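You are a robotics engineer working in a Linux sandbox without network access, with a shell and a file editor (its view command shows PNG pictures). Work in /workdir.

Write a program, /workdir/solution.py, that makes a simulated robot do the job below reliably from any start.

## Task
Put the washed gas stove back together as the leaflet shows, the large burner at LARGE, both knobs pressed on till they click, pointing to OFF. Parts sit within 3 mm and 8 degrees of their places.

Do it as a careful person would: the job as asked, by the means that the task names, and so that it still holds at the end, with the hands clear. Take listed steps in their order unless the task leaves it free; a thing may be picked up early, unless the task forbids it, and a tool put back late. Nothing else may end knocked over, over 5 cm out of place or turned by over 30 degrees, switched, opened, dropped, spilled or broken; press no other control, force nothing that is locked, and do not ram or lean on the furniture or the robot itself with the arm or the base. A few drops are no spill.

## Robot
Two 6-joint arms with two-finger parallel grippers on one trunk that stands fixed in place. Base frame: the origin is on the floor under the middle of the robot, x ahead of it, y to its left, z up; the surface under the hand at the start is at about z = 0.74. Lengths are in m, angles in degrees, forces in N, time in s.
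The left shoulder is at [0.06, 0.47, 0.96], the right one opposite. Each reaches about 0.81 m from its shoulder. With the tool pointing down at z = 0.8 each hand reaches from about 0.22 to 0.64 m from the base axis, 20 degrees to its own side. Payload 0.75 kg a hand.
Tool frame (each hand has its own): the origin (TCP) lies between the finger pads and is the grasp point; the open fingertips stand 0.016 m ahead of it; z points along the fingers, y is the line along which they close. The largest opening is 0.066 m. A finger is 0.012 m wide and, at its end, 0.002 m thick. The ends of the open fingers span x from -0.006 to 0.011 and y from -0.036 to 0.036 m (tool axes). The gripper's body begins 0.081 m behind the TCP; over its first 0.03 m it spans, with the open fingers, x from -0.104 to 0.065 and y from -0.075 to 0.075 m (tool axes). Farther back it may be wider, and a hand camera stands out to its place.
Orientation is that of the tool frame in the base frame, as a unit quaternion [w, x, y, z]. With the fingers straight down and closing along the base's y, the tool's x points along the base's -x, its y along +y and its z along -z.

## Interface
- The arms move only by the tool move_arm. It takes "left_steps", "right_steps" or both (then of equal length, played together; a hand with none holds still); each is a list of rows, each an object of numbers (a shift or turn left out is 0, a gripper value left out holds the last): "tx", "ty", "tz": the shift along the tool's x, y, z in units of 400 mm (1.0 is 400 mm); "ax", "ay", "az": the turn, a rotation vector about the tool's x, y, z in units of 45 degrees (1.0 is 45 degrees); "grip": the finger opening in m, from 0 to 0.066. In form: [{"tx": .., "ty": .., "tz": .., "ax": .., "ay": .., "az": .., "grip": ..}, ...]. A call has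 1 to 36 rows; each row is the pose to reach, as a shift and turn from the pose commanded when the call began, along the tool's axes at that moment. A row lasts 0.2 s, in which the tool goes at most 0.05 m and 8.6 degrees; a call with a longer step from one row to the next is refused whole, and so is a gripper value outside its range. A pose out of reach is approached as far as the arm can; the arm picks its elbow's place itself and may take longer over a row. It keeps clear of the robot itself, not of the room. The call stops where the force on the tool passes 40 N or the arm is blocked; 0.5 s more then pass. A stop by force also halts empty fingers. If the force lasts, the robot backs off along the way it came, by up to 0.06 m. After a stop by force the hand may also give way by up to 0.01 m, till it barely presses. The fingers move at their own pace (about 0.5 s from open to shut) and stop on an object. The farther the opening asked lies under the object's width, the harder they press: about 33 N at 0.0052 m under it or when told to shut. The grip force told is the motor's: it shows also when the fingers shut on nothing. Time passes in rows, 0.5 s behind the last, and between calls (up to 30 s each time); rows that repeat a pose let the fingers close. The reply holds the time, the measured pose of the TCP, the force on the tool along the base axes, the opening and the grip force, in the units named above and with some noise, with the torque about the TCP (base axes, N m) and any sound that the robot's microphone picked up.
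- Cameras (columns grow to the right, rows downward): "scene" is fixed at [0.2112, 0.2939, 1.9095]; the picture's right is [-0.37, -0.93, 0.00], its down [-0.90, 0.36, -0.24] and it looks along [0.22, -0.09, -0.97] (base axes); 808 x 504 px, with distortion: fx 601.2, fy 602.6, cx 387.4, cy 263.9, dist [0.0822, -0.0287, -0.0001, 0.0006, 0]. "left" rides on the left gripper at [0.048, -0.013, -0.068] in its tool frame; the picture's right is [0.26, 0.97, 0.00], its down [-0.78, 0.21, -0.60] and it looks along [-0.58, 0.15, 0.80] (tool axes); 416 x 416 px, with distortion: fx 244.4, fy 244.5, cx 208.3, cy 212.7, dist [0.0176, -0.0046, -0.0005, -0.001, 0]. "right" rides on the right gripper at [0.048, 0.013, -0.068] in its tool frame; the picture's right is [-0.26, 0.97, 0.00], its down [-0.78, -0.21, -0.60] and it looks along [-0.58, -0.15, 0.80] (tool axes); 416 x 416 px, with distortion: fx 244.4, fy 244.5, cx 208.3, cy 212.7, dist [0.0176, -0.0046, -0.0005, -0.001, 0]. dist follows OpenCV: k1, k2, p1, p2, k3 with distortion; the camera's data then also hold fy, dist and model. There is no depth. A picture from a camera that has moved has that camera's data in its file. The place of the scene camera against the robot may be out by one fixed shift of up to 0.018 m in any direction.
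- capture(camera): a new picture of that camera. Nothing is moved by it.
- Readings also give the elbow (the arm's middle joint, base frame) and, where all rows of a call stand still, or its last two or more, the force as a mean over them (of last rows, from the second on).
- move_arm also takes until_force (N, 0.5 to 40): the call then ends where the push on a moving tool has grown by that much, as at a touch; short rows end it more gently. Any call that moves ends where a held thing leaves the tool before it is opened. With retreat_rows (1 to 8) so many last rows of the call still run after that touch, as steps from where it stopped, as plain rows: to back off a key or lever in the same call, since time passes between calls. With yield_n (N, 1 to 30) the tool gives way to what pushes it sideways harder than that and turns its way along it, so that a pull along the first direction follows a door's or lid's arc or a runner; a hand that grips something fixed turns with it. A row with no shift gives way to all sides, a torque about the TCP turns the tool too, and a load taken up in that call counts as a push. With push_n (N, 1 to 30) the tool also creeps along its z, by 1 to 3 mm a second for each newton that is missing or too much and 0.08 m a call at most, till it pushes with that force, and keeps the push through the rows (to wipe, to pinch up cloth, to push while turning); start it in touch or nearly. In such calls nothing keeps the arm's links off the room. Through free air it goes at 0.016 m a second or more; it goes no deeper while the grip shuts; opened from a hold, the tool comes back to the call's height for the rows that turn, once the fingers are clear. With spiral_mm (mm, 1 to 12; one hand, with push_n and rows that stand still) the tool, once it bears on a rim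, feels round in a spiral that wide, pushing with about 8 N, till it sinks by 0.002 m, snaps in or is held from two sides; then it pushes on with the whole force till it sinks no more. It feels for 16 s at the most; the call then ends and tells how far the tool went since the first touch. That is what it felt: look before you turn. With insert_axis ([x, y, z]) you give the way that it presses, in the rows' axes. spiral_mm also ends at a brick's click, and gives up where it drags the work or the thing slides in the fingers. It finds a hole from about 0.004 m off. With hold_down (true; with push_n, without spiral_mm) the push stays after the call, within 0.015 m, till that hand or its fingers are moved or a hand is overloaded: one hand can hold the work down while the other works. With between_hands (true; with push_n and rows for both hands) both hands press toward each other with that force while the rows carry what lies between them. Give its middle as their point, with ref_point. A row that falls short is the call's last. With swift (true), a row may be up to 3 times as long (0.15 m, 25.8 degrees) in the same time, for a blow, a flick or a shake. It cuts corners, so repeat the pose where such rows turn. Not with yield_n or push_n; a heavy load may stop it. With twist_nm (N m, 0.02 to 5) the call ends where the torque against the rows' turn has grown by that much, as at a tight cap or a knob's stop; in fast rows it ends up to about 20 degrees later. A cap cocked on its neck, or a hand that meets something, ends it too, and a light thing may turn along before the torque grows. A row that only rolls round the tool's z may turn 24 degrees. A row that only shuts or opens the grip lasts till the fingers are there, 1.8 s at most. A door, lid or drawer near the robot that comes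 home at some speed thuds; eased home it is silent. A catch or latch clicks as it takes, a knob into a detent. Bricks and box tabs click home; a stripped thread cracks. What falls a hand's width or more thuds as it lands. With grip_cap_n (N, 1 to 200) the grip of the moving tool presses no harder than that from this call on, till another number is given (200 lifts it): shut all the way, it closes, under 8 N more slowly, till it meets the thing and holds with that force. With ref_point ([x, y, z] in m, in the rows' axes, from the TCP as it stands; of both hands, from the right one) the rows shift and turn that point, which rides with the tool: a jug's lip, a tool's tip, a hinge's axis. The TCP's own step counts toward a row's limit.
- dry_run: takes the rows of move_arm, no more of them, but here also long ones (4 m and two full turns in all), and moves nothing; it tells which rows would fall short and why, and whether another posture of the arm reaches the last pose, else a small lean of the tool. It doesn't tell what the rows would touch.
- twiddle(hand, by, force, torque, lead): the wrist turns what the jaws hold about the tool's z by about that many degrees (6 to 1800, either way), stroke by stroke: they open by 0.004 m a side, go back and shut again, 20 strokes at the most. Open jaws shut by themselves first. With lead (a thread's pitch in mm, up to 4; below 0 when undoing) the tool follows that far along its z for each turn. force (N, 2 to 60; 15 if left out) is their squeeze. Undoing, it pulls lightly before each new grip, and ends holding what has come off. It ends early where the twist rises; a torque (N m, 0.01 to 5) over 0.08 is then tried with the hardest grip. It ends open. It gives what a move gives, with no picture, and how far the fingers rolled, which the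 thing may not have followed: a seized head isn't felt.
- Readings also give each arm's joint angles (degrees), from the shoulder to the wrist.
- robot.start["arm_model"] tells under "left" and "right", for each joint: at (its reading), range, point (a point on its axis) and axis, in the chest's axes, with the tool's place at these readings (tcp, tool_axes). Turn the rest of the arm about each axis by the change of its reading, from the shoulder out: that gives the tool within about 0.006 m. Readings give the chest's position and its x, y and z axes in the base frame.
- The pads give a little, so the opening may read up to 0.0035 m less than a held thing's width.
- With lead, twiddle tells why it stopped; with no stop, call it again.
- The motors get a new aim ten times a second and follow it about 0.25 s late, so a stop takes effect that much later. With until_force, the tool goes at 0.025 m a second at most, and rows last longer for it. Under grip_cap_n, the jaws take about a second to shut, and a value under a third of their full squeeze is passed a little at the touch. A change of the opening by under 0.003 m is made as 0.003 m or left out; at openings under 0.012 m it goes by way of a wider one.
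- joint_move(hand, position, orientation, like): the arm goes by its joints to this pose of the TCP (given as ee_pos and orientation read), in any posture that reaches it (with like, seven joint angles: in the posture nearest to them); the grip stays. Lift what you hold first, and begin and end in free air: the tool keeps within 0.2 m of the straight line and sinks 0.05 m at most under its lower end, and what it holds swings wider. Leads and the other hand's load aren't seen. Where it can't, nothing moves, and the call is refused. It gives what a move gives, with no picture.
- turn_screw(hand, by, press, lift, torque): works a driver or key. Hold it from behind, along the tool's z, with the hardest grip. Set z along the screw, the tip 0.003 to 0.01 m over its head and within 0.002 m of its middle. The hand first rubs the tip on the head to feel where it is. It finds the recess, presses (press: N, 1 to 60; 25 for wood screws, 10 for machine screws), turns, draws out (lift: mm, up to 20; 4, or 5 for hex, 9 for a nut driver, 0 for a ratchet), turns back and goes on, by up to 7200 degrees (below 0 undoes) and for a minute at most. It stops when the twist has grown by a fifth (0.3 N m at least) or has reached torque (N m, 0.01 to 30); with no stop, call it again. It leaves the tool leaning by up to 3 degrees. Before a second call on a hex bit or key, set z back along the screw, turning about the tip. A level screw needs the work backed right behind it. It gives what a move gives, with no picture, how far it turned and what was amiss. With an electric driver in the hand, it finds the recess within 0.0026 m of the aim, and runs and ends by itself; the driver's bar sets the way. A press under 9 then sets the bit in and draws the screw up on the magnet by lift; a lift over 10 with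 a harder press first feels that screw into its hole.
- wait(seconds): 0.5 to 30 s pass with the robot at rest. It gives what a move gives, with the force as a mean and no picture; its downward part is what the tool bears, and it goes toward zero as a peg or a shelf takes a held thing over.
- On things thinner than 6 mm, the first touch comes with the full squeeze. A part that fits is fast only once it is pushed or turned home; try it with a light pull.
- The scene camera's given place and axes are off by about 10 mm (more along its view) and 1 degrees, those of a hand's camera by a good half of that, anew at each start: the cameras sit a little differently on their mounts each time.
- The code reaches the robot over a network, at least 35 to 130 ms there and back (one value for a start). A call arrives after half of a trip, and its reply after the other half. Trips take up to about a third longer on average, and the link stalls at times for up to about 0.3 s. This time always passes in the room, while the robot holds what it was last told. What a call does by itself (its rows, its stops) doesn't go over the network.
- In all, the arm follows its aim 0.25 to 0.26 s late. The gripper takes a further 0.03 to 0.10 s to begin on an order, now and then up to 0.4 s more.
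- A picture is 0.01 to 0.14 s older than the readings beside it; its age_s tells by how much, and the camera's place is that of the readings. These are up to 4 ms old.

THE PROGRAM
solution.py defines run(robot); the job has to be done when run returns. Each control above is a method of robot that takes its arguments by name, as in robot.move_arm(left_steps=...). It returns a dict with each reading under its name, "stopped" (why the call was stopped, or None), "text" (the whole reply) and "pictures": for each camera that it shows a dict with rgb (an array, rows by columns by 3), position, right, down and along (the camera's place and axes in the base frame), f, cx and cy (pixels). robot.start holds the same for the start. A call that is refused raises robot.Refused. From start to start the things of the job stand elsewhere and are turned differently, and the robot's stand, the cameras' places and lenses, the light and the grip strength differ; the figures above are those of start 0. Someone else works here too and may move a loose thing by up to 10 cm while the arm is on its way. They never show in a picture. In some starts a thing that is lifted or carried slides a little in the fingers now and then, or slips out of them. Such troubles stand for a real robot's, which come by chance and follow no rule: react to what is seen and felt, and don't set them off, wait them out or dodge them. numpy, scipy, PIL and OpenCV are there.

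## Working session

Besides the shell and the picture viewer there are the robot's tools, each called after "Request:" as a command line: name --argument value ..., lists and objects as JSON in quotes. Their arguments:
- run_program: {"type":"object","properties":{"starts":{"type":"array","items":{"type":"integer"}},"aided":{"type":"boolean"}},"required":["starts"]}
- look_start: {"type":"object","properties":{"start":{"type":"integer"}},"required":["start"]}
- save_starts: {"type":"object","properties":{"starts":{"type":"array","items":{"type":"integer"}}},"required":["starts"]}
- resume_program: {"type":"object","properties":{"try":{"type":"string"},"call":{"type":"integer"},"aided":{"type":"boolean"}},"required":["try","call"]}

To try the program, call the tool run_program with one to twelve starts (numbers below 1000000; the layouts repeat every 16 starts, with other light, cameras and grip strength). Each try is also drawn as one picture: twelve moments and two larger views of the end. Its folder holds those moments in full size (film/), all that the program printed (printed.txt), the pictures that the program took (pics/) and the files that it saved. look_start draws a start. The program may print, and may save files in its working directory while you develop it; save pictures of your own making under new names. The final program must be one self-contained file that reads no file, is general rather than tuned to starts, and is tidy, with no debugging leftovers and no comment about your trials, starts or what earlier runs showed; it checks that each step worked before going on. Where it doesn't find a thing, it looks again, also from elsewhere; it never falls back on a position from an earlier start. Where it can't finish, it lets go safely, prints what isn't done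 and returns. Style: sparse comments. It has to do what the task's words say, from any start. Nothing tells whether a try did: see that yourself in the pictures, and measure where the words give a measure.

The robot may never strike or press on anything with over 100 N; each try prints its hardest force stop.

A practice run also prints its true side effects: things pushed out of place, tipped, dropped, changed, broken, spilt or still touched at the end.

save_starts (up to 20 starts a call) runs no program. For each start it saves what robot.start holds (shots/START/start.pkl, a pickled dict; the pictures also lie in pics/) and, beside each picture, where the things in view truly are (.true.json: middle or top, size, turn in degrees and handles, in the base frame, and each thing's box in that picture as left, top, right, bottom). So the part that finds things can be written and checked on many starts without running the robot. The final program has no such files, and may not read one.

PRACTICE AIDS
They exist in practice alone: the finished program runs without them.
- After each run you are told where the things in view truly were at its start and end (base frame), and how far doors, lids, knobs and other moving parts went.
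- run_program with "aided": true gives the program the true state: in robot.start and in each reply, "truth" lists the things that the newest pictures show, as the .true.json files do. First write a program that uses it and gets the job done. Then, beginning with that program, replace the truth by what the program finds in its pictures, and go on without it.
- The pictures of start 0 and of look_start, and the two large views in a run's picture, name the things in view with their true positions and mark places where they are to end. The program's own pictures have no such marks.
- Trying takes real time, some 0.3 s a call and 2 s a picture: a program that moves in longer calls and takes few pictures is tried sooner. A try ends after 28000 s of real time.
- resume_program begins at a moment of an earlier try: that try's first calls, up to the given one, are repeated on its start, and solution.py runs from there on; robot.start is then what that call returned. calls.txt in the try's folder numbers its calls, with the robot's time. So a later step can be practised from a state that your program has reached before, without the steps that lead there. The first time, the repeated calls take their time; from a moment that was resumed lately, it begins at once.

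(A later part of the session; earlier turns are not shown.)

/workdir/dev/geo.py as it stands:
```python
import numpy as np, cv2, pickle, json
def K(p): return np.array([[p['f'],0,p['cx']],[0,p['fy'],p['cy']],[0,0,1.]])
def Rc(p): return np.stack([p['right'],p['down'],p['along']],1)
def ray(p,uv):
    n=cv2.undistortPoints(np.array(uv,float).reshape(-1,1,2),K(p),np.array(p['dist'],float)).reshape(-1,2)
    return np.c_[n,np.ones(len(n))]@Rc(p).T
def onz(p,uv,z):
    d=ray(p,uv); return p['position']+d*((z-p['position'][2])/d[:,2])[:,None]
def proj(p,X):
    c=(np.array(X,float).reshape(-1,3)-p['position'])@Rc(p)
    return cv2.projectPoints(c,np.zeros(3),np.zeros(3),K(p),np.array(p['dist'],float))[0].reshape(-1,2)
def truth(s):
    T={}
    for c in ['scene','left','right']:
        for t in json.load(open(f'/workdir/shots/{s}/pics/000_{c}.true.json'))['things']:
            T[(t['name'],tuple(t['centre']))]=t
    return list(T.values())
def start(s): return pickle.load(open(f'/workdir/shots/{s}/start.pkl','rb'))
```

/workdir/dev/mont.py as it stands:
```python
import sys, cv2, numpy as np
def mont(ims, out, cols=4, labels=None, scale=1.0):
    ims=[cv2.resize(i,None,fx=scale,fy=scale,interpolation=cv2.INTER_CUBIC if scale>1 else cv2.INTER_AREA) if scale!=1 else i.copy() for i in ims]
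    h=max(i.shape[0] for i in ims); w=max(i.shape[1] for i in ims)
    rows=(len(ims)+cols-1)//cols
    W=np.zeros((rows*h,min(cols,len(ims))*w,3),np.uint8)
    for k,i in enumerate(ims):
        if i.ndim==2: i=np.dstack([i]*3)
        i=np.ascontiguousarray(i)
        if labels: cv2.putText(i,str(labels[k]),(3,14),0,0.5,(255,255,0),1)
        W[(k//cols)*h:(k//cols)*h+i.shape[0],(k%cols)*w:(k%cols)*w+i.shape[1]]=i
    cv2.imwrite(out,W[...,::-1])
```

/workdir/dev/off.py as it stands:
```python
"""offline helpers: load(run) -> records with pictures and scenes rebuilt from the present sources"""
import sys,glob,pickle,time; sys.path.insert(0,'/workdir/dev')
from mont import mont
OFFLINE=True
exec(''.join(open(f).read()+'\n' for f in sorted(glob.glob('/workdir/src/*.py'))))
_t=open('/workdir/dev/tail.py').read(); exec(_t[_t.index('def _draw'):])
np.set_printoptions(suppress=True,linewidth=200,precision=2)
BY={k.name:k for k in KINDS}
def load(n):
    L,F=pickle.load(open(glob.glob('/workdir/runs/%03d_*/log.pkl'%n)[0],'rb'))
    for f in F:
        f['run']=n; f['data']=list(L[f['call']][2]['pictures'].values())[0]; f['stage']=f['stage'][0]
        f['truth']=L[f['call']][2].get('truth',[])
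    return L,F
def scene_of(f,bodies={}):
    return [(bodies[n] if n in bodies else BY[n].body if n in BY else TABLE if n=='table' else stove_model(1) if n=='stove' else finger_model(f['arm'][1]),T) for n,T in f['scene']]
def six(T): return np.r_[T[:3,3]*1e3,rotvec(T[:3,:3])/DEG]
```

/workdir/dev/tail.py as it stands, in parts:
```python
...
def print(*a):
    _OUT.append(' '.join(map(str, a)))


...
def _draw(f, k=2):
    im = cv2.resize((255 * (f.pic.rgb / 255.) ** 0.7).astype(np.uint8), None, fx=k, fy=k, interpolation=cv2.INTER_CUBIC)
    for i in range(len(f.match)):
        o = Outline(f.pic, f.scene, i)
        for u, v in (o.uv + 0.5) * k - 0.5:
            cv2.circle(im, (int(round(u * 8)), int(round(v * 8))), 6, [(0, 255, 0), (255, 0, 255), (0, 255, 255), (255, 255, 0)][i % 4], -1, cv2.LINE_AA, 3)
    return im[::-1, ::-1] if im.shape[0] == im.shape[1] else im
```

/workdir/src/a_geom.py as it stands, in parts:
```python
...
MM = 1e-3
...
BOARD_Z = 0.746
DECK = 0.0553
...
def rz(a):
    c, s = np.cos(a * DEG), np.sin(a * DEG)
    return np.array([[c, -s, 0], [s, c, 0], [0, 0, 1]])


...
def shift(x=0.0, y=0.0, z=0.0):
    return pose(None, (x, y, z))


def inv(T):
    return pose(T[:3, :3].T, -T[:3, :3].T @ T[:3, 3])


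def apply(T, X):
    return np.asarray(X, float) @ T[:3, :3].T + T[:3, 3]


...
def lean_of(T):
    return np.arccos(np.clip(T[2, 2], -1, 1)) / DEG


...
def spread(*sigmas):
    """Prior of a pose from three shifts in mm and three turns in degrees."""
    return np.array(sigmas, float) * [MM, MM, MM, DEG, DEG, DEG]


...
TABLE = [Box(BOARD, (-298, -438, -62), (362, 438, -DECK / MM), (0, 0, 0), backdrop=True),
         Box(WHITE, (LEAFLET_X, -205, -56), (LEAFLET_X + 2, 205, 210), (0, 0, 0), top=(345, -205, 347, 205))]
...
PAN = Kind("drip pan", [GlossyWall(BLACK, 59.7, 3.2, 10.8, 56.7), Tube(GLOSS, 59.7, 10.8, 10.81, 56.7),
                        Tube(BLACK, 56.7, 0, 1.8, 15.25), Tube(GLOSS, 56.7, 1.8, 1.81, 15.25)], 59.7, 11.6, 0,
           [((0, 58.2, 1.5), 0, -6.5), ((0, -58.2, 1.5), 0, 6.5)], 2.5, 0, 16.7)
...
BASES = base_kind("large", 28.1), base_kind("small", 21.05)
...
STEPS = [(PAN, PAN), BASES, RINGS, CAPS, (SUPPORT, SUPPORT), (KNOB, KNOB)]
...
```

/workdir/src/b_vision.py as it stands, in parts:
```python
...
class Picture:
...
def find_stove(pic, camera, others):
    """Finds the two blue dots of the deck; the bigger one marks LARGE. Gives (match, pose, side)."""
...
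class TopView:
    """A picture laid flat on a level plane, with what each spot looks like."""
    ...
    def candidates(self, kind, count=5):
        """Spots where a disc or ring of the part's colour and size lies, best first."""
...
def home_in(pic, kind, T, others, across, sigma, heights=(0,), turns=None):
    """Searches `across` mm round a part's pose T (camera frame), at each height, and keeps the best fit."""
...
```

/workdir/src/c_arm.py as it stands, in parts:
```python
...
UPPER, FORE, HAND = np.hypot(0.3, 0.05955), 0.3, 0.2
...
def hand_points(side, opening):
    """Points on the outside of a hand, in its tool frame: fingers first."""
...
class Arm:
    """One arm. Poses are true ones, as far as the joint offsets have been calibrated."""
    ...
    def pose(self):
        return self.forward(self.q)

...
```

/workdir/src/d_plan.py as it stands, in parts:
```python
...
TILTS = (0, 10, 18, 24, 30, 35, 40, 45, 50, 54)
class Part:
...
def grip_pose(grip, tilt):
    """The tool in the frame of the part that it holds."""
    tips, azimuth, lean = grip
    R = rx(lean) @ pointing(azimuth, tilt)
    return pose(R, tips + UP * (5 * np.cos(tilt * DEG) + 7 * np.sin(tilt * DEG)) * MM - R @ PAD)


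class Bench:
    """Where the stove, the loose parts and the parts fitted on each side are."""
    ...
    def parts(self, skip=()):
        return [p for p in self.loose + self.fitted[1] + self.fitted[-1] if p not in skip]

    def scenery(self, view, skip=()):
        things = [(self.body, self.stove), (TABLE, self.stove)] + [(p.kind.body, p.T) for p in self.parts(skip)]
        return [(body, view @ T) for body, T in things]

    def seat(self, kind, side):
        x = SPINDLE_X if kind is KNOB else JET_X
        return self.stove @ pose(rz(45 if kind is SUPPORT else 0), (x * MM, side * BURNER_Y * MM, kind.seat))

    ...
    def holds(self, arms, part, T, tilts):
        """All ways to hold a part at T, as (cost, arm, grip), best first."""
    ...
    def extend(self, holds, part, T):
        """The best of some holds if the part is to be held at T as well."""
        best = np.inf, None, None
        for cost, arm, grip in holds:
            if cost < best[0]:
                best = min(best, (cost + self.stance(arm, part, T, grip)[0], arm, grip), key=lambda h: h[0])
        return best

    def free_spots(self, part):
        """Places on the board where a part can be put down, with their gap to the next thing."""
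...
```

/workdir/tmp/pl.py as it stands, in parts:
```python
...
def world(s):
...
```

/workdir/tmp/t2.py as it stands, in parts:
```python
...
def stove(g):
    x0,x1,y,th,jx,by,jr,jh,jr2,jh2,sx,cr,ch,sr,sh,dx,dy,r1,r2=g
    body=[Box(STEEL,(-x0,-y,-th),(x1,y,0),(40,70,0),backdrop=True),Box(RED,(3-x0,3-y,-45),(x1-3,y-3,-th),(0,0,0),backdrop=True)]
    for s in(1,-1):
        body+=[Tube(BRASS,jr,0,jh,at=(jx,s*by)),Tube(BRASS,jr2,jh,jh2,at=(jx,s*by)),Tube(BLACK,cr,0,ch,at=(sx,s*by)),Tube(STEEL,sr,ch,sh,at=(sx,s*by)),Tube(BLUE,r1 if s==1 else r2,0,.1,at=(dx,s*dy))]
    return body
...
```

```bash
cd /workdir; for r in runs/018_*; do echo $r; grep -v "view\|sight" $r/trace.txt | cut -c1-170; done
```

```text
runs/018_start101
  9 fingers [ 1.5 -3.9  0.1] [-0.  -0.1  0.5] m 0.96/159
 24 fingers [-5.1 -5.4 -1.7] [ 0.2 -0.1  0.6] m 0.93/157
 37 stove [554.6 125.1 801.3] [ 0.   0.  -0.7] [[0.37, 0.4, 0.42, 0.07, 0.07, 0.27], [0.28, 0.51, 0.5, 0.07, 0.08, 0.23]]
 38 survey [('drip pan', 425, 424), ('drip pan', 341, -228), ('large burner base', 508, -190), ('small burner base', 306, 411), ('large flame ring', 389, 221), ('small fl
 38 PICK knob left tilt 18 t=112
 52   hold [-0.2  0.1  0.2 -0.  -0.5  0. ] lean 0.3 w 14.1 m 0.79
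 54   watch [-1.7 -1.4 46.4] lean 0.3 yaw 0.2 err [0.6 1.  0.2] [-0.1 -0.   0. ] m 0.75/123 0.84/160 F [-0.7, -0.5, 0.4] [ 0.1  0.2 -0.4 -0.1 -0.5  0.1]
 56   watch [ 0.5  2.  28.2] lean 0.3 yaw -0.0 err [0.5 0.8 0.2] [-0.1  0.   0. ] m 0.71/118 0.85/147 F [-1.0, 0.6, -0.5] [ 0.2  0.2 -0.4 -0.1 -0.3  0.1]
 58   watch [ 0.8 -1.1 16.5] lean 0.5 yaw 0.2 err [0.8 0.8 0.4] [-0.  -0.1  0. ] m 0.74/115 0.88/125 F [0.3, 0.0, -1.4] [ 0.1  0.2 -0.4 -0.2 -0.3  0.2]
   0 trial straight [0. 0.] from [ 1.1 -1.3 14.5] to [ 0.7  0.1 10.3] F [0.2 1.  0.5] -- 2s
   0 trial straight [2. 0.] from [ 1.1 -0.1 16.2] to [ 1.1 -0.2 10.2] F [-4.1  2.5  4.6] -- 2s
   0 trial straight [-2.  0.] from [-1.6 -0.  14.3] to [0.  0.6 7.8] F [ 0.7 -0.3 -0.9] IN 2s
   0 trial straight [0. 2.] from [-0.3  2.4 14.7] to [ 0.9  1.1 10.1] F [-1.2 -0.2  1.7] -- 2s
   0 trial straight [ 0. -2.] from [-0.1 -2.5 16.2] to [ 2.1 -3.2 12.5] F [-2.6  0.5  3.1] -- 2s
   0 trial straight [1. 0.] from [ 1.8  0.3 14. ] to [ 2.1  0.6 10.7] F [-1.7  0.5  4.5] -- 2s
   0 trial straight [-1.  0.] from [-0.8  0.6 15.7] to [-0.1  0.4  6.1] F [ 1.8  0.5 -0.6] IN 2s
   0 trial straight [0. 1.] from [ 0.3  1.7 17.3] to [0.3 0.6 6.5] F [-0.5 -1.1 -0.6] IN 2s
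   0 trial straight [ 0. -1.] from [ 1.3 -1.3 15.6] to [ 1.1 -1.3 10.9] F [-0.8  1.4  1.3] -- 2s
101   watch [-0.5 -0.4 15.6] lean 0.2 yaw 0.3 err [0.5 0.7 0.3] [-0.1  0.   0. ] m 0.69/116 0.87/124 F [-1.2, 1.4, -1.7] [ 0.1  0.1 -0.4 -0.1 -0.3  0.1]
   0 trial helix [0. 0.] from [-0.7  0.  15.1] to [0.3 0.6 6.4] F [ 1.2 -0.1 -0.6] IN 8s
   0 trial helix [2. 0.] from [ 1.5 -0.3 16.7] to [0.7 0.9 6.1] F [-1.4  1.  -0.4] IN 8s
   0 trial helix [-2.  0.] from [-1.7 -0.6 15.2] to [1.1 0.4 7.6] F [ 0.2 -0.7  0. ] IN 8s
   0 trial helix [0. 2.] from [ 0.7  1.3 15.7] to [0.4 0.9 6.6] F [-0.3 -0.7 -0.5] IN 8s
   0 trial helix [ 0. -2.] from [-0.3 -0.6 15.7] to [0.5 0.6 6. ] F [ 0.1  0.5 -1.2] IN 8s
   0 trial helix [1. 0.] from [ 0.8  0.4 16.6] to [1.2 1.  6.6] F [-1.7  0.2 -1.4] IN 8s
   0 trial helix [-1.  0.] from [-0.7  0.5 13.8] to [0.4 0.6 7.1] F [ 1.8 -0.6 -0.1] IN 8s
   0 trial helix [0. 1.] from [-0.   0.4 15.7] to [1.1 0.8 8.4] F [-0.1 -0.4 -0.3] IN 8s
   0 trial helix [ 0. -1.] from [ 0.8 -0.6 17.6] to [0.5 0.9 6.2] F [ 0.8 -0.4 -1.4] IN 8s
143   watch [ 0.9 -1.  18.3] lean 0.4 yaw 0.6 err [0.6 0.8 0.4] [-0.   0.   0.1] m 0.75/113 0.88/126 F [1.5, -0.5, -0.6] [ 0.1  0.1 -0.3 -0.2 -0.3  0.1]
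147    !! stopped in row 5 (left hand): it sank and bears again, or is held from two sides; the commanded pose is now the measured one ['the left tool went since the firs
   0 trial builtin [0. 0.] from [-0.4  0.3 15. ] to [ 1.4 -0.4 -0.4] F [-1.6  0.5  2.8] IN 10s
152    !! None ['the left tool went since the first touch: [-0.0013, 0.0008, -0.0006]']
   0 trial builtin [2. 0.] from [ 2.2 -0.6 15.6] to [ 9.  -4.2 11.8] F [ 2.3 -3.4  8.3] -- 18s
157    !! stopped in row 5 (left hand): it sank and bears again, or is held from two sides; the commanded pose is now the measured one ['the left tool went since the firs
   0 trial builtin [-2.  0.] from [-2.2  3.1 12.6] to [ 2.   0.  -0.6] F [-0.5  0.3  3.5] IN 15s
162    !! None ['the left tool went since the first touch: [-0.0001, -0.0002, -0.001]']
   0 trial builtin [0. 2.] from [ 0.6  2.3 17.9] to [ 7.  -2.2 10.8] F [2.8 3.3 8.4] -- 18s
167    !! None ['the left tool went since the first touch: [0.0004, 0.0002, -0.0005]']
   0 trial builtin [ 0. -2.] from [-5.  -5.9 13.8] to [-0.7 -8.5 12.1] F [-2.7  0.3  9.1] -- 18s
171   watch [ 1.2  9.4 13.6] lean 6.6 yaw 1.1 err [0.5 0.9 0.3] [-0.1  0.   0.1] m 0.66/108 0.88/123 F [-0.5, 1.6, 0.5] [ 0.1  0.3  0.2  1.2  5.7 -0. ]
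176   watch [1.5 0.4 1.9] lean 0.9 yaw 0.7 err [0.5 0.7 0.4] [-0. -0.  0.] m 0.62/124 0.86/101 F [1.4, -2.7, -0.1] [-0.2  0.2  0.2  1.1  4.8 -0.1]
   0 push 6 [ 0.8  0.7 -0.6] [ 4.6 -3.3  8.5] None True
   0 push 10 [ 0.9  0.7 -1. ] [ 6.  -4.7 14.8] None True
179    !! None ['heard: snap']
   0 push 14 [ 0.7  0.4 -2. ] [10.  -7.1 17.7] snap True
   0 relaxed [ 0.8  0.5 -1.9] [ 1.  -1.9 -0.2] None
181   watch [ 1.5  0.2 -1.1] lean 2.4 yaw 0.7 err [0.3 0.6 0.4] [-0.   0.   0.1] m 0.64/125 0.87/104 F [1.0, -1.9, -0.2] [0.  0.2 0.5 0.9 3.4 0. ]
184   CHECK [ 1.3  0.3 -1.3] lean 1.7 yaw 0.7 err [0.3 0.7 0.5] [-0.  0.  0.] m 0.76/150 0.87/133 F [1.4, -1.4, 0.1] 
184 PICK knob right tilt 30 t=472
206   hold [-1.7 -0.2 -0.7 -0.2  0.8  0. ] lean 0.7 w 14.1 m 0.92
209   watch [ 0.2 -0.4 42.9] lean 0.3 yaw -0.2 err [ 1.  -0.8 -0.7] [0.  0.1 0.2] m 0.78/117 0.79/142 F [3.0, 4.2, -0.3] [-1.7 -0.2 -1.1 -0.1  0.7 -0.1]
211   watch [-1.7 -2.9 24.9] lean 0.5 yaw 0.0 err [ 1.2 -0.7 -0.5] [-0.   0.   0.2] m 0.73/111 0.80/121 F [-1.0, -2.4, -0.4] [-1.7 -0.2 -1.1 -0.1  0.6 -0.1]
214   watch [ 1.8  0.4 19.2] lean 0.2 yaw 0.0 err [ 1.1 -0.7 -0.4] [-0.   0.   0.2] m 0.71/110 0.72/116 F [-0.9, -1.4, -0.5] [-1.7 -0.2 -1.1 -0.1  0.5 -0.1]
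   0 trial straight [0. 0.] from [ 0.5 -0.6 18.8] to [ 0.8  1.  11. ] F [-2.  -3.1  3.9] -- 2s
   0 trial straight [2. 0.] from [ 2.   0.3 15.3] to [ 2.3  0.4 12.4] F [-4.  -5.5 -0.6] -- 2s
   0 trial straight [-2.  0.] from [-1.9 -0.  13.2] to [ 0.  -0.3 10.1] F [-1.2 -1.4 -1.5] -- 2s
   0 trial straight [0. 2.] from [-0.   1.6 17.4] to [ 0.8  2.2 11.8] F [-2.9 -4.9  1.4] -- 2s
   0 trial straight [ 0. -2.] from [ 0.7 -0.8 15.7] to [-0.1 -0.7  9.5] F [-0.2 -2.  -1.7] -- 2s
   0 trial straight [1. 0.] from [ 1.2  0.4 15.6] to [ 1.2  0.1 10.2] F [-3.2 -0.5  6.9] -- 2s
   0 trial straight [-1.  0.] from [-1.  -0.4 14.6] to [ 0.2 -0.6  9.4] F [-1.  -1.7 -0.9] -- 2s
   0 trial straight [0. 1.] from [ 0.2  1.4 14.8] to [0.3 0.1 5.7] F [1.7 1.9 0.1] IN 2s
   0 trial straight [ 0. -1.] from [-0.4 -1.2 14.2] to [ 0.9  0.7 11.6] F [2.2 3.  0.1] -- 2s
256   watch [ 0.5 -0.  15.2] lean 0.7 yaw -0.0 err [ 0.9 -0.7 -0.4] [-0.   0.   0.2] m 0.72/103 0.80/100 F [-0.3, -0.2, -1.4] [-1.7 -0.1 -1.1  0.3  0.7 -0.2]
   0 trial helix [0. 0.] from [ 0.1  0.7 18.1] to [ 0.1 -0.2  6.6] F [-0.2  1.1 -0.4] IN 8s
   0 trial helix [2. 0.] from [ 2.6 -0.4 14. ] to [ 1.1 -0.2  3.4] F [ 0.9  1.5 -0.8] IN 8s
   0 trial helix [-2.  0.] from [-1.4 -0.1 15.2] to [ 0.2 -0.1  6.4] F [1.3 1.3 0.1] IN 8s
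   0 trial helix [0. 2.] from [ 0.6  3.1 16.2] to [ 0.8  4.8 12.9] F [-0.1 -2.   0. ] -- 8s
   0 trial helix [ 0. -2.] from [ 0.3 -1.4 12.8] to [ 0.1 -0.6  9.3] F [-0.5  0.1 -1.2] -- 8s
   0 trial helix [1. 0.] from [ 0.6 -0.5 14.2] to [ 1.7  0.8 12.2] F [-1.7 -4.   0.5] -- 8s
   0 trial helix [-1.  0.] from [-1.2  0.  16.4] to [ 0.1 -0.2  2.7] F [ 2.9  2.2 -0.7] IN 8s
   0 trial helix [0. 1.] from [-0.3  1.4 14.9] to [ 0.9 -0.4  2.7] F [ 0.   1.2 -0.1] IN 8s
   0 trial helix [ 0. -1.] from [-0.4 -1.6 13.1] to [ 0.3 -0.4  4.9] F [ 1.2  0.9 -1.2] IN 8s
299   watch [ 0.4  0.6 16.1] lean 0.5 yaw -0.5 err [ 1.1 -0.7 -0.3] [0.  0.  0.2] m 0.74/104 0.83/101 F [0.2, 1.8, -0.3] [-1.7 -0.1 -1.1  0.3  0.6 -0.2]
301    !! stopped in row 5 (right hand): it sank and bears again, or is held from two sides; the commanded pose is now the measured one ['the right tool went since the fi
   0 trial builtin [0. 0.] from [-0.7 -0.  13.9] to [ 1.1  0.4 -0.4] F [-1.5 -0.3  3.9] IN 7s
306    !! None ['the right tool went since the first touch: [-0.0009, -0.0053, -0.0004]']
   0 trial builtin [2. 0.] from [ 3.5  2.3 19.8] to [ 5.3  2.4 12.2] F [-1.1 -1.2  6.5] -- 19s
311    !! None ['the right tool went since the first touch: [-0.0002, 0.0006, 0.0]']
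   0 trial builtin [-2.  0.] from [ 0.6 -0.7  9.6] to [ 0.7  0.  -0.5] F [-2.3 -5.7  9.4] IN 19s
316    !! None ['the right tool went since the first touch: [-0.0024, -0.004, -0.0003]']
   0 trial builtin [0. 2.] from [-3.6  2.9 12.8] to [-5.1  1.2 12.6] F [-0.7  0.8  7.8] -- 18s
321    !! None ['the right tool went since the first touch: [-0.0012, -0.0007, -0.0003]']
   0 trial builtin [ 0. -2.] from [-0.8 -4.1 13.1] to [ 0.4 -0.2 -0.9] F [-1.9 -2.8 10.1] IN 20s
325   watch [ 0.3 -1.3 11.6] lean 1.3 yaw 0.5 err [ 0.8 -0.9 -0.3] [-0.1  0.   0.2] m 0.73/103 0.79/101 F [1.6, 2.5, 0.5] [-1.7 -0.2 -0.7  0.   1.9 -0.2]
330   watch [ 0.8 -0.5  0.5] lean 0.4 yaw 0.3 err [ 0.9 -0.9 -0.2] [-0.1  0.   0.2] m 0.55/114 0.85/81 F [3.8, 3.2, 0.0] [-1.8 -0.2 -0.7  0.1  1.9 -0.2]
   0 push 6 [ 0.4 -0.5 -0.6] [ 0.2  2.3 12.8] None True
   0 push 10 [ 0.4 -0.7 -0.6] [ 3.2  4.4 16.4] None True
333    !! None ['heard: snap']
   0 push 14 [ 0.6 -0.2 -1.5] [ 7.3  9.6 20.9] snap True
   0 relaxed [ 0.5  0.  -1.5] [ 1.4  3.  -0.4] None
335   watch [ 1.3 -0.3 -0.9] lean 0.8 yaw 1.3 err [ 0.8 -0.9 -0.1] [-0.1  0.   0.2] m 0.60/115 0.86/83 F [1.4, 3.0, -0.4] [-1.7 -0.2 -0.8  0.   1.3 -0.3]
338   CHECK [ 1.2 -0.3 -1.2] lean 0.7 yaw 1.0 err [ 0.7 -0.8 -0.1] [0.  0.1 0.2] m 0.66/149 0.83/116 F [0.6, -0.2, 0.5] 
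cpu 47 s, pictures 45
runs/018_start107
  8 fingers [-2.  -4.9  4.8] [ 0.1  0.1 -0.2] m 0.94/163
 23 fingers [ 6.9 -3.1 -2.5] [ 0.1  0.1 -0.4] m 0.87/156
 36 stove [533.8 207.4 801.3] [0.  0.  0.7] [[0.32, 0.42, 0.45, 0.05, 0.12, 0.34], [0.35, 0.45, 0.39, 0.07, 0.04, 0.25]]
 37 survey [('drip pan', 370, -155), ('large burner base', 365, 37), ('small burner base', 287, 490), ('large flame ring', 369, 219), ('small flame ring', 280, 215), ('la
 37 PICK knob left tilt 0 t=110
 47   hold [-0.2  0.1  0.   0.1  0.6  0.1] lean 0.6 w 14.0 m 0.88
 52 PUT [465.6 540.5 746. ]
 52 PICK knob left tilt 18 t=149
 62   hold [ 0.1  0.1  0.3  0.3 -0.2  0. ] lean 0.4 w 14.0 m 0.86
 65   watch [ 0.5  0.3 45.9] lean 0.2 yaw -0.1 err [-0.2 -0.1  0.1] [-0.1  0.1  0. ] m 0.77/122 0.85/171 F [0.6, 0.0, -0.8] [-0.1  0.1  0.3  0.3 -0.6  0.1]
 67   watch [-2.3  1.2 26.8] lean 0.3 yaw 0.4 err [-0.1 -0.2  0.2] [-0.  -0.  -0.1] m 0.76/111 0.94/139 F [-1.3, 0.0, -0.4] [-0.1  0.1  0.2  0.3 -0.6  0.1]
 70   watch [ 0.6  0.3 16.2] lean 0.5 yaw -1.0 err [-0.4 -0.2  0.1] [-0.   0.1  0. ] m 0.71/112 0.89/133 F [0.3, 0.2, -0.4] [-0.1  0.1  0.2  0.3 -0.6  0.1]
   0 trial straight [0. 0.] from [ 0.5  0.5 16.6] to [0.7 0.3 7.3] F [-0.1 -0.4 -1.4] IN 2s
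   0 trial straight [2. 0.] from [ 1.7 -0.  14.8] to [ 2.5 -0.4 12. ] F [-5.8  2.6  6.6] -- 2s
   0 trial straight [-2.  0.] from [-2.  -0.  14.2] to [ 0.4 -0.2  8.4] F [ 1.4  0.7 -1.4] IN 2s
   0 trial straight [0. 2.] from [-0.4  1.  16.7] to [1.3 0.2 8.1] F [-1.  -0.7  0.2] IN 2s
   0 trial straight [ 0. -2.] from [ 0.7 -2.1 16.4] to [ 2.4 -2.5 12.7] F [-4.4  1.7  5.2] -- 2s
   0 trial straight [1. 0.] from [ 1.1  0.1 15.8] to [ 2.6 -0.7 11.7] F [-5.4  0.7  8.3] -- 2s
   0 trial straight [-1.  0.] from [-0.7 -0.  14.5] to [0.5 0.  7.3] F [ 3.1 -2.  -2. ] IN 2s
   0 trial straight [0. 1.] from [ 0.7  0.5 16.5] to [0.9 0.4 8.1] F [ 0.5 -1.  -0.6] IN 2s
   0 trial straight [ 0. -1.] from [-0.4  0.1 16.4] to [ 0.3 -0.1  6.4] F [ 0.5  0.6 -0.2] IN 2s
114   watch [-0.2  0.1 16.1] lean 0.4 yaw 0.4 err [-0.4 -0.   0.2] [-0.   0.1  0. ] m 0.72/112 0.91/128 F [0.3, 0.8, 0.1] [-0.1  0.1  0.2  0.3 -0.7  0.1]
   0 trial helix [0. 0.] from [-0.6 -1.3 16.7] to [ 0.4 -0.2  6.8] F [ 1.2 -0.1 -1.1] IN 8s
   0 trial helix [2. 0.] from [ 2.6  0.7 14.8] to [ 0.9 -0.1  5.5] F [ 0.1 -0.3 -0.2] IN 8s
   0 trial helix [-2.  0.] from [-2.6  0.6 15.3] to [0.6 0.1 8. ] F [ 3.6 -2.  -2.9] IN 8s
   0 trial helix [0. 2.] from [-0.1  2.8 14.4] to [ 0.4 -0.2  7.2] F [ 1.7 -0.2 -0.6] IN 8s
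   0 trial helix [ 0. -2.] from [ 0.4 -2.6 15.1] to [ 0.9 -0.1  6.9] F [ 0.4  0.6 -0.4] IN 8s
   0 trial helix [1. 0.] from [ 1.1  0.4 16.9] to [0.7 0.  6.1] F [ 0.7 -0.5 -1.9] IN 8s
   0 trial helix [-1.  0.] from [-1.1  0.2 14. ] to [ 0.4 -0.2  8. ] F [ 1.6  0.1 -1.1] IN 8s
   0 trial helix [0. 1.] from [ 0.   1.3 16.7] to [0.4 0.  7.1] F [ 1.   0.2 -1.9] IN 8s
   0 trial helix [ 0. -1.] from [-0.2 -0.7 15.6] to [ 0.3 -0.3  6.5] F [ 1.   0.9 -1.6] IN 8s
157   watch [ 0.4 -0.6 16.4] lean 0.4 yaw 0.5 err [-0.5 -0.1  0.1] [-0.1  0.1  0. ] m 0.68/111 0.87/130 F [0.8, 0.2, -0.5] [-0.1  0.1  0.2  0.1 -0.7  0.1]
161    !! stopped in row 5 (left hand): it sank and bears again, or is held from two sides; the commanded pose is now the measured one ['the left tool went since the firs
   0 trial builtin [0. 0.] from [-0.5  0.6 16.8] to [ 1.7 -0.4  0.6] F [-2.   1.   3.9] IN 4s
166    !! None ['the left tool went since the first touch: [0.0007, -0.0009, -0.0001]']
   0 trial builtin [2. 0.] from [ 2.1 -1.2 17.1] to [ 8.8 -4.7 12.9] F [-5.1  0.7  7.9] -- 18s
171    !! None ['the left tool went since the first touch: [-0.0004, 0.0002, -0.0045]']
   0 trial builtin [-2.  0.] from [-0.1  0.6 13.5] to [ 2.  -0.4 -0. ] F [-3.7  1.4  9.6] IN 18s
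176    !! None ['the left tool went since the first touch: [0.0, -0.0001, -0.0003]']
   0 trial builtin [0. 2.] from [-1.5  1.  13.6] to [ 2.3 -0.4 -0. ] F [-6.8  3.9 11. ] IN 18s
180    !! None ['the left tool went since the first touch: [-0.0001, 0.0001, -0.0008]']
   0 trial builtin [ 0. -2.] from [ 0.  -2.3 15.7] to [ 2.4 -2.6 11.7] F [-2.4  8.6  6.1] -- 18s
184   watch [ -7.  -14.9  14.7] lean 2.6 yaw -1.3 err [-0.2 -0.3  0.3] [-0.  0.  0.] m 0.72/109 0.89/148 F [-0.9, 1.1, 0.0] [-0.   0.1  0.4  0.6  1.3 -0.1]
189   watch [ -6.2 -19.7   5.3] lean 0.9 yaw -2.4 err [ 0.  -0.4  0.2] [-0.   0.1  0. ] m 0.62/114 0.88/156 F [-0.6, -1.2, -1.0] [-0.1  0.1  0.5  0.6  1.5 -0.1]
   0 push 6 [-18.9 -26.5  -3.1] [-0.1 -0.2  1.3] None True
   0 push 10 [-20.7 -27.3  -4.1] [ 5.7  1.8 12.3] None True
   0 push 14 [-21.6 -27.8  -4.2] [ 7.2  2.1 19.2] None True
   0 push 18 [-22.6 -27.8  -4.3] [10.4  2.  22.2] None True
   0 push 22 [-23.  -27.9  -4.4] [11.4  0.7 24.8] None True
   0 push 26 [-24.6 -28.3  -5.2] [12.5 -0.1 30.2] None True
   0 push 30 [-28.2 -28.3  -7.1] [10.8 -1.  35. ] None True
   0 relaxed [-33.8 -39.   -6. ] [-1.8  0.5 -0.7] None
198   watch [-30.1 -39.2  -2.6] lean 6.1 yaw -8.9 err [-0.2 -0.2  0.4] [0.1 0.  0. ] m 0.75/121 0.84/76 F [-1.8, 0.5, -0.7] [ 1.1  0.1  4.1  0.1 -5.1 -0.1]
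201   MISS watch the knob is not where it should be m 0.03/140 0.78/145
Traceback (most recent call last):
  File "solution.py", line 1422, in run
    _run(_Rec(robot))
    ~~~~^^^^^^^^^^^^^
  File "solution.py", line 1314, in run
    job.do_step(KNOB, side)
    ~~~~~~~~~~~^^^^^^^^^^^^
  File "solution.py", line 1248, in do_step
    return self.fit_part(arm, part, side)
           ~~~~~~~~~~~~~^^^^^^^^^^^^^^^^^
  File "solution.py", line 1349, in g
    r = f(*a, **k)
  File "solution.py", line 1304, in fit_part
    offset()
    ~~~~~~^^
  File "solution.py", line 1273, in offset
    part.T = self.watch(arm, part, side, track, loose)
             ~~~~~~~~~~^^^^^^^^^^^^^^^^^^^^^^^^^^^^^^^
  File "solution.py", line 1349, in g
    r = f(*a, **k)
  File "solution.py", line 1157, in watch
    raise Miss("the %s is not where it should be" % part.kind.name)
<run_path>.Miss: the knob is not where it should be

cpu 37 s, pictures 33
```

```bash
cd /workdir; grep -h "PICK\|sight\|hold" runs/015_*/trace.txt | awk '/PICK/{printf "\n%s %s %s %s %s %s: ",$3,$4,$5,$6,$7,$8} /sight/{printf "%s ",$NF} /hold/{printf " H%s ",$NF}'; echo; grep -h "survey" runs/018_start107/trace.txt | cut -c1-400; cat runs/018_start107/calls.txt | tail -2; python3 - <<'EOF'
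import sys,pickle,glob; sys.path.insert(0,'dev')
from off import *
L,F=pickle.load(open('runs/018_start107/log.pkl','rb'))
cv2.imwrite('tmp/a.png',L[37][2]['pictures']['scene']['rgb'][...,::-1])
EOF
```

```text
drip pan left tilt 19 t=46: 0.53/655 0.60/470 0.65/404  H0.60  H0.52 
drip pan right tilt 40 t=92: 0.54/484 0.54/543 0.61/405  H0.68  H0.68 
large burner base left tilt 18: 0.77/180 0.78/194 0.67/199  H0.71  H0.86 
small burner base left tilt 30: 0.68/172 0.58/178 0.48/180  H0.64  H0.95 
large flame ring left tilt 18: 0.75/168 0.78/176 0.71/178  H0.72  H0.62 
small flame ring left tilt 30: 0.81/143 0.83/137 0.74/121  H0.80  H0.60  H0.79  H0.73  H0.68  H0.69 
large burner cap left tilt 18: 0.67/129 0.69/140 0.64/131 0.62/128 0.64/130 0.65/129 
large burner cap left tilt 18: 0.67/129 0.68/139 0.65/129 0.64/130 0.64/130 0.63/128 
large burner cap left tilt 18: 0.67/129 0.68/139 0.64/130 0.64/130 0.65/128 0.63/130 
large burner cap left tilt 18: 0.68/130 0.68/140 0.62/131 0.63/129  H0.87  H0.72 
small burner cap left tilt 30: 0.62/105 0.66/107 0.63/103 0.61/103 0.63/102 0.64/102 
small burner cap left tilt 30: 0.61/104 0.65/108 0.63/103 0.62/103 0.62/103 0.64/102 
small burner cap left tilt 30: 0.62/105 0.65/108 0.64/103 0.63/102 0.62/103 0.61/104  H0.87  H0.84 
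pan support left tilt 18 t=722: 0.77/513 0.75/456 0.75/422  H0.81  H0.53 
pan support right tilt 35 t=206: 0.67/452 0.62/486 0.62/424  H0.69  H0.53 
knob left tilt 18 t=776 : 0.77/154 0.79/156 0.74/152 0.75/150 0.74/152 0.73/154 
knob left tilt 18 t=877 : 0.77/154 0.80/157 0.75/153 0.73/154 0.74/153 0.73/153 
knob left tilt 18 t=926 : 0.78/154 0.78/158 0.75/153 0.76/153 0.73/149 0.76/149 
knob left tilt 18 t=977 : 0.79/155 0.79/157 0.75/151 0.75/153 0.75/154 0.70/151  H0.78  H0.78 
knob left tilt 18 t=1056 : 0.81/146 0.77/147 0.68/138  H0.75  H0.75  H0.70  H0.67  H0.71  H0.68  H0.69  H0.63  H0.69  H0.61 
 37 survey [('drip pan', 370, -155), ('large burner base', 365, 37), ('small burner base', 287, 490), ('large flame ring', 369, 219), ('small flame ring', 280, 215), ('large burner cap', 371, 339), ('small burner cap', 374, -37), ('pan support', 647, -159), ('pan support', 597, 596), ('knob', 300, 123), ('knob', 273, 408)]
200 495.1 s move_arm
201 495.2 s capture
```

View /workdir/tmp/a.png

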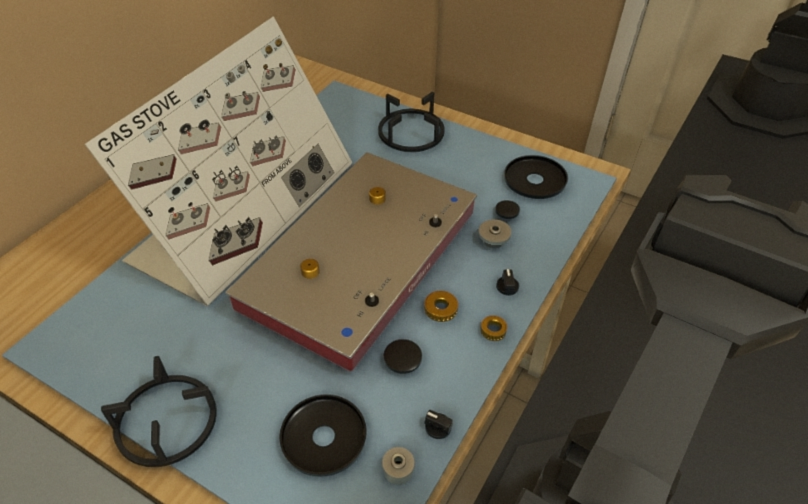

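```bash
cd /workdir; python3 - <<'EOF'
import sys,pickle,glob; sys.path.insert(0,'dev')
from off import *
L,F=pickle.load(open('runs/018_start107/log.pkl','rb'))
rep=L[37][2]; pic=Picture(rep['pictures']['scene']); TR=rep['truth']
m,T,large=find_stove(pic,pic.T,[])
st=[t_ for t_ in TR if 'gas stove' in t_['name']][0]
R=rz(st['yaw']+90); TS=pose(R,np.array(st['centre'])*[1,1,0]+[0,0,BOARD_Z+DECK]+R@[-0.007,0,0])
eye=TS@inv(T)@pic.T
print(m,six(inv(T)@TS))
b=Bench(TS,large); sc=b.scenery(inv(eye))
view=TopView(pic,eye,BOARD_Z+0.014,sc[:1]+[(TABLE[1:],sc[1][1])])
ims=[]
for score,x,y in view.candidates(PAN):
    for sg in (spread(5, 5, 2, 0.3, 0.3, 8),spread(5, 5, 8, 2, 2, 8)):
        T,fit=home_in(pic,PAN,inv(eye)@shift(x,y,BOARD_Z),sc,9,sg); fit.pic=pic
        print('%.2f'%score,x,y,fit.match,fit.seen,six(eye@T))
        if x<0.45 and y>0.4: ims.append(_draw(fit,4)[1540:1940,1080:1520])
mont(ims,'tmp/a.png',2,None,1.0)
EOF
```

```text
0.7809672207949441 [12.76  0.12  0.25 -0.98  0.39 -0.5 ]
0.98 0.40400000000000025 0.5040000000000011 [0.36] [354.36] [407.88 500.1  745.8    0.01   0.    -0.  ]Traceback (most recent call last):
  File "<stdin>", line 17, in <module>
NameError: name '_draw' is not defined
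```

View /workdir/tmp/a.png

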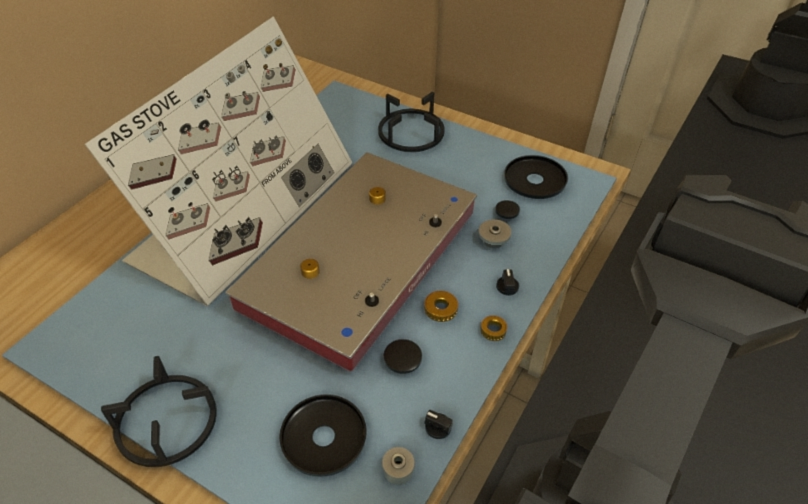

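```bash
cd /workdir; cat > tmp/l3.py <<'EOF'
import sys; sys.path.insert(0,'tmp'); sys.path.insert(0,'dev')
from pl import *
np.set_printoptions(suppress=True,linewidth=200,precision=1)
class Rb: start=geo.start(0)
arms=[Arm(Rb,'left'),Arm(Rb,'right')]
for s in (3,13,10):
    b=world(s); print('layout',s,b.stove[:2,3])
    for kinds in STEPS:
        k=kinds[1]; b.fitted[1].append(Part(kinds[0],b.seat(kinds[0],1))); G=b.seat(k,-1); out=[]
        for arm in arms:
          for tilt in (40,45,50,54,58,62):
            best=(-99,)
            for g in k.grips:
                grip=grip_pose(g,tilt); pts=hand_points(arm.side,k.opening)[24:]
                for turn in np.arange(0,360,k.period or 5):
                    tool=G@pose(rz(turn))@grip; w=np.linalg.norm(tool[:3,3]-HAND*tool[:3,2]-arm.shoulder)
                    room=b.room(apply(tool,pts),[p for p in b.parts() if np.linalg.norm((p.T-G)[:2,3])<.012])
                    best=max(best,(round((0.6058-w)*1e3),round(room*1e3)))
            if -15<best[0]<45: out.append(f'{arm.name[0]}{tilt}:{best[0]}/{best[1]}')
        print('  ',k.name,' '.join(out)); b.fitted[-1].append(Part(k,G))
EOF
python3 tmp/l3.py; python3 tmp/pl.py 2>&1 | cut -c1-260
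```

```text
layout 3 [0.7 0.1]
   drip pan l40:0/33 l45:12/24 l50:22/16 l54:30/9 l58:36/2 l62:42/-5 r62:-14/-9
   small burner base l45:-7/38 l50:6/29 l54:15/22 l58:23/15 l62:30/8
   small flame ring l45:-7/35 l50:6/32 l54:15/32 l58:24/29 l62:31/22
   small burner cap l45:-8/43 l50:6/34 l54:15/32 l58:24/32 l62:31/30
   pan support l40:16/47 l45:31/41 l50:44/33 r50:-10/60 r54:-1/52 r58:8/45 r62:16/38
   knob l40:32/56 l45:42/52 r54:-13/51 r58:-8/44 r62:-5/37
layout 13 [0.6 0.2]
   drip pan r58:-14/2 r62:-9/-5
   small burner base l40:42/32
   small flame ring l40:41/43
   small burner cap l40:40/52
   pan support r50:-3/60 r54:7/52 r58:15/45 r62:23/38
   knob 
layout 10 [0.6 0.2]
   drip pan l40:30/33 l45:42/24
   small burner base l40:9/32 l45:23/32 l50:36/29
   small flame ring l40:8/43 l45:23/35 l50:36/32
   small burner cap l40:8/52 l45:22/43 l50:36/34
   pan support r54:-6/52 r58:3/45 r62:11/38
   knob 
 0 [0.59 0.17] l19:1.7 l36:4.8 l35:3.1 l35:3.2 l18:1.7 l30:2.9 l18:2.1 l30:2.9 l18:1.5 r50:4.7 l18:2.2 l18:1.9 2s
 1 [0.57 0.19] l19:1.7 l31:2.7 l18:1.7 l30:2.5 l18:2.0 l30:2.7 l18:2.1 l24:2.5 l18:1.6 r24:4.3(0.65,-0.14>0.35,-0.09)l24:1.7 l18:2.4 l10:4.6(0.31,0.16>0.30,0.11)l18:2.0 7s
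 2 [0.58 0.15] l19:1.8 r50:6.7 l24:2.0 l35:3.1 l18:2.0 l35:3.2 l18:2.3 l35:3.0 l18:1.8 r18:4.3(0.64,-0.25>0.36,-0.13)l30:2.0 l18:2.0 l18:2.7 5s
 3 [0.66 0.15] l19:2.1 FAIL l45:5.3 FAIL l30:2.6 l54:8.0 l30:2.5 l54:7.9 l24:1.9 r35:7.5(0.73,-0.22>0.44,-0.06)l45:4.0 l18:3.5 l35:3.8 6s
 4 [0.59 0.02] l19:2.1 r25:2.4 l24:2.3 r30:2.9 l24:2.4 r30:2.9 l24:2.5 r30:3.3 l18:1.7 r24:2.1 l10:4.8(0.42,0.15>0.32,0.14)l18:1.9 r18:2.0 6s
 5 [0.55 0.13] l19:1.7 r36:3.3 r10:4.2(0.50,-0.18>0.32,-0.08)l24:1.8 l30:3.3 l18:2.1 l30:3.0 l18:2.1 l30:2.8 l18:1.5 r30:2.8 l18:2.3 r30:3.7 7s
 6 [0.59 0.15] l19:1.8 r12:5.9(0.38,-0.22>0.35,-0.16)l36:3.3 l24:1.8 l35:3.8 l18:2.0 l35:3.3 l18:2.1 l35:3.2 l18:1.6 r24:4.6(0.65,-0.16>0.36,-0.13)l30:2.0 l18:1.9 l18:4.9(0.43,0.02>0.49,0.48)l18:2.2 13s
 7 [0.55 0.16] l19:1.7 l40:4.5 l18:1.7 l30:2.9 l18:2.0 l24:2.5 l18:2.3 l30:2.6 l18:1.5 r40:3.3 l18:2.0 l0:4.9(0.27,0.12>0.54,0.53)l18:1.9 9s
 8 [0.56 0.13] l19:1.8 r40:3.9 l18:2.0 l30:2.9 l18:2.0 l30:2.8 l18:2.1 l30:2.8 l18:1.6 r35:2.7 l18:3.2 l18:2.0 2s
 9 [0.56 0.03] l19:1.9 r19:2.1 l30:2.4 l10:4.9(0.39,0.19>0.33,0.12)r30:2.6 l18:2.0 r24:3.3 l24:2.3 r24:2.6 l18:1.6 r24:1.8 l18:3.0 r18:3.0 9s
10 [0.65 0.18] l19:1.9 r12:6.2(0.48,-0.14>0.42,-0.13)l40:4.1 l30:2.3 l45:4.8 l24:2.3 l45:4.6 l24:2.3 l45:4.6 l24:2.0 r45:9.5(0.72,-0.16>0.43,-0.14)l35:2.9 l18:2.7 l24:2.5 10s
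11 [0.54 0.2 ] l19:1.7 l31:2.9 l18:1.9 l24:2.7 l18:2.1 l24:2.2 l18:2.9 l24:2.3 l18:1.5 r45:4.1 l0:6.2(0.28,0.41>0.56,0.54)l18:1.9 l18:2.9 10s
12 [0.59 0.23] l19:1.7 l36:4.0 l18:1.7 l24:3.2 l18:1.9 l24:2.6 l18:2.1 l24:2.1 l18:1.7 r18:4.0(0.63,-0.14>0.37,0.03)l18:1.7 l18:2.2 l18:2.4 5s
13 [0.61 0.19] l19:1.7 FAIL l24:1.7 l35:4.0 l18:1.9 r18:5.4(0.50,-0.09>0.43,-0.03)l35:3.1 l18:2.2 l35:3.3 l18:1.7 r50:9.1(0.71,-0.12>0.40,-0.10)l30:2.1 l18:3.0 l18:2.6 15s
14 [0.59 0.09] l19:1.8 r36:3.8 l30:2.7 r45:4.7 l18:2.2 r45:4.5 l24:2.2 r45:4.4 l18:1.6 r35:2.6 l18:1.9 r30:2.9 2s
15 [0.58 0.23] l19:1.7 l31:2.6 l18:1.6 l18:3.4 l18:2.3 l24:2.2 l18:1.9 l24:2.1 l18:1.6 r45:6.9(0.70,-0.10>0.36,-0.05)l18:1.6 l18:2.2 l18:2.2 4s
```

```bash
cd /workdir; cat > tmp/l3.py <<'EOF'
import sys; sys.path.insert(0,'tmp'); sys.path.insert(0,'dev')
from pl import *
np.set_printoptions(suppress=True,linewidth=200,precision=1)
class Rb: start=geo.start(0)
arms=[Arm(Rb,'left'),Arm(Rb,'right')]
ims=[]
for s,kind,n in ((3,PAN,1),(3,BASES[1],3),(13,PAN,1)):
    b=world(s)
    for k,side in [(k,sd) for ks in STEPS for k,sd in zip(ks,(1,-1))][:n]:
        p=max([p for p in b.loose if p.kind is k],key=lambda p:p.T[1,3]*side); b.loose.remove(p); p.T=b.seat(k,side); b.fitted[side].append(p)
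    part=[p for p in b.loose if p.kind is kind][0]; G=b.seat(kind,-1)
    last=b.holds(arms,part,G,TILTS[2:]); first=b.holds(arms,part,part.T,TILTS)
    print(s,kind.name,part.T[:2,3]*1e3,'last',[(round(c,1),a.name,round(180-lean_of(g))) for c,a,g in last],'first',[(round(c,1),a.name,round(180-lean_of(g))) for c,a,g in first])
    im=np.full((330,560,3),255,np.uint8); px=lambda X:(int((0.65-X[1])*500),int((0.85-X[0])*500))
    for p in b.parts(): cv2.circle(im,px(p.T[:2,3]),int(p.kind.radius*500),(0,0,255) if p is part else (0,0,0),1)
    cv2.polylines(im,[np.array([px(apply(b.stove,[x*MM,y*MM,0])) for x,y in ((-115,-201),(115,-201),(115,201),(-115,201))])],True,(0,0,0))
    cv2.polylines(im,[np.array([px(apply(b.stove,[x*MM,y*MM,0])) for x,y in ((-298,-438),(362,-438),(362,438),(-298,438))])],True,(200,100,0))
    for gap,T in b.free_spots(part):
        c1=b.extend(last,part,T)[0]<np.inf; c2=b.extend(first,part,T)[0]<np.inf
        cv2.circle(im,px(T[:2,3]),2,(0,200,0) if c1 and c2 else (255,0,0) if c1 else (0,150,255) if c2 else (150,150,150),-1)
    ims.append(im)
cv2.imwrite('tmp/a.png',np.hstack(ims))
EOF
python3 tmp/l3.py
```

```text
3 drip pan [ 530. -243.] last [(np.float64(4.8), 'left', 50), (np.float64(4.9), 'left', 50), (np.float64(4.9), 'left', 54), (np.float64(5.0), 'left', 54)] first [(np.float64(0.9), 'right', 19), (np.float64(0.9), 'right', 12), (np.float64(0.9), 'right', 19), (np.float64(1.0), 'right', 12), (np.float64(1.1), 'right', 25), (np.float64(1.1), 'right', 25), (np.float64(1.3), 'right', 6), (np.float64(1.3), 'right', 6), (np.float64(1.4), 'right', 31), (np.float64(1.6), 'right', 31), (np.float64(1.8), 'right', 36), (np.float64(1.9), 'right', 36), (np.float64(2.3), 'right', 40), (np.float64(2.3), 'right', 40), (np.float64(2.8), 'right', 45), (np.float64(2.9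), 'right', 45), (np.float64(3.4), 'right', 50), (np.float64(3.6), 'right', 50), (np.float64(4.0), 'right', 54), (np.float64(4.2), 'right', 54)]
3 small burner base [388.  47.] last [] first [(np.float64(0.9), 'left', 18), (np.float64(0.9), 'left', 10), (np.float64(1.0), 'right', 24), (np.float64(1.1), 'left', 24), (np.float64(1.1), 'right', 18), (np.float64(1.3), 'right', 30), (np.float64(1.4), 'left', 30), (np.float64(1.5), 'left', 0), (np.float64(1.7), 'right', 35), (np.float64(1.8), 'left', 35), (np.float64(1.8), 'right', 10), (np.float64(2.2), 'right', 40), (np.float64(2.3), 'left', 40), (np.float64(2.8), 'left', 45), (np.float64(2.9), 'right', 45), (np.float64(3.4), 'left', 50), (np.float64(3.6), 'right', 50), (np.float64(4.1), 'left', 54), (np.float64(4.2), 'right', 54)]
13 drip pan [ 499. -195.] last [(np.float64(1.5), 'left', 31), (np.float64(1.5), 'left', 31), (np.float64(1.6), 'left', 36), (np.float64(1.6), 'left', 36), (np.float64(1.7), 'left', 25), (np.float64(1.7), 'left', 25), (np.float64(1.9), 'left', 40), (np.float64(2.0), 'left', 40), (np.float64(2.6), 'left', 45), (np.float64(2.6), 'left', 45), (np.float64(3.4), 'left', 50), (np.float64(3.4), 'left', 50), (np.float64(4.0), 'left', 54), (np.float64(4.2), 'left', 54)] first [(np.float64(0.9), 'right', 19), (np.float64(0.9), 'right', 12), (np.float64(0.9), 'right', 12), (np.float64(0.9), 'right', 19), (np.float64(1.1), 'right', 25), (np.float64(1.3), 'right', 25), (np.float64(1.3), 'right', 6), (np.float64(1.3), 'right', 6), (np.float64(1.4), 'right', 31), (np.float64(1.6), 'right', 31), (np.float64(1.8), 'right', 36), (np.float64(1.9), 'right', 36), (np.float64(2.3), 'right', 40), (np.float64(2.3), 'right', 40), (np.float64(2.8), 'right', 45), (np.float64(2.9), 'right', 45), (np.float64(3.4), 'right', 50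), (np.float64(3.6), 'right', 50), (np.float64(4.0), 'right', 54), (np.float64(4.1), 'right', 54)]
```

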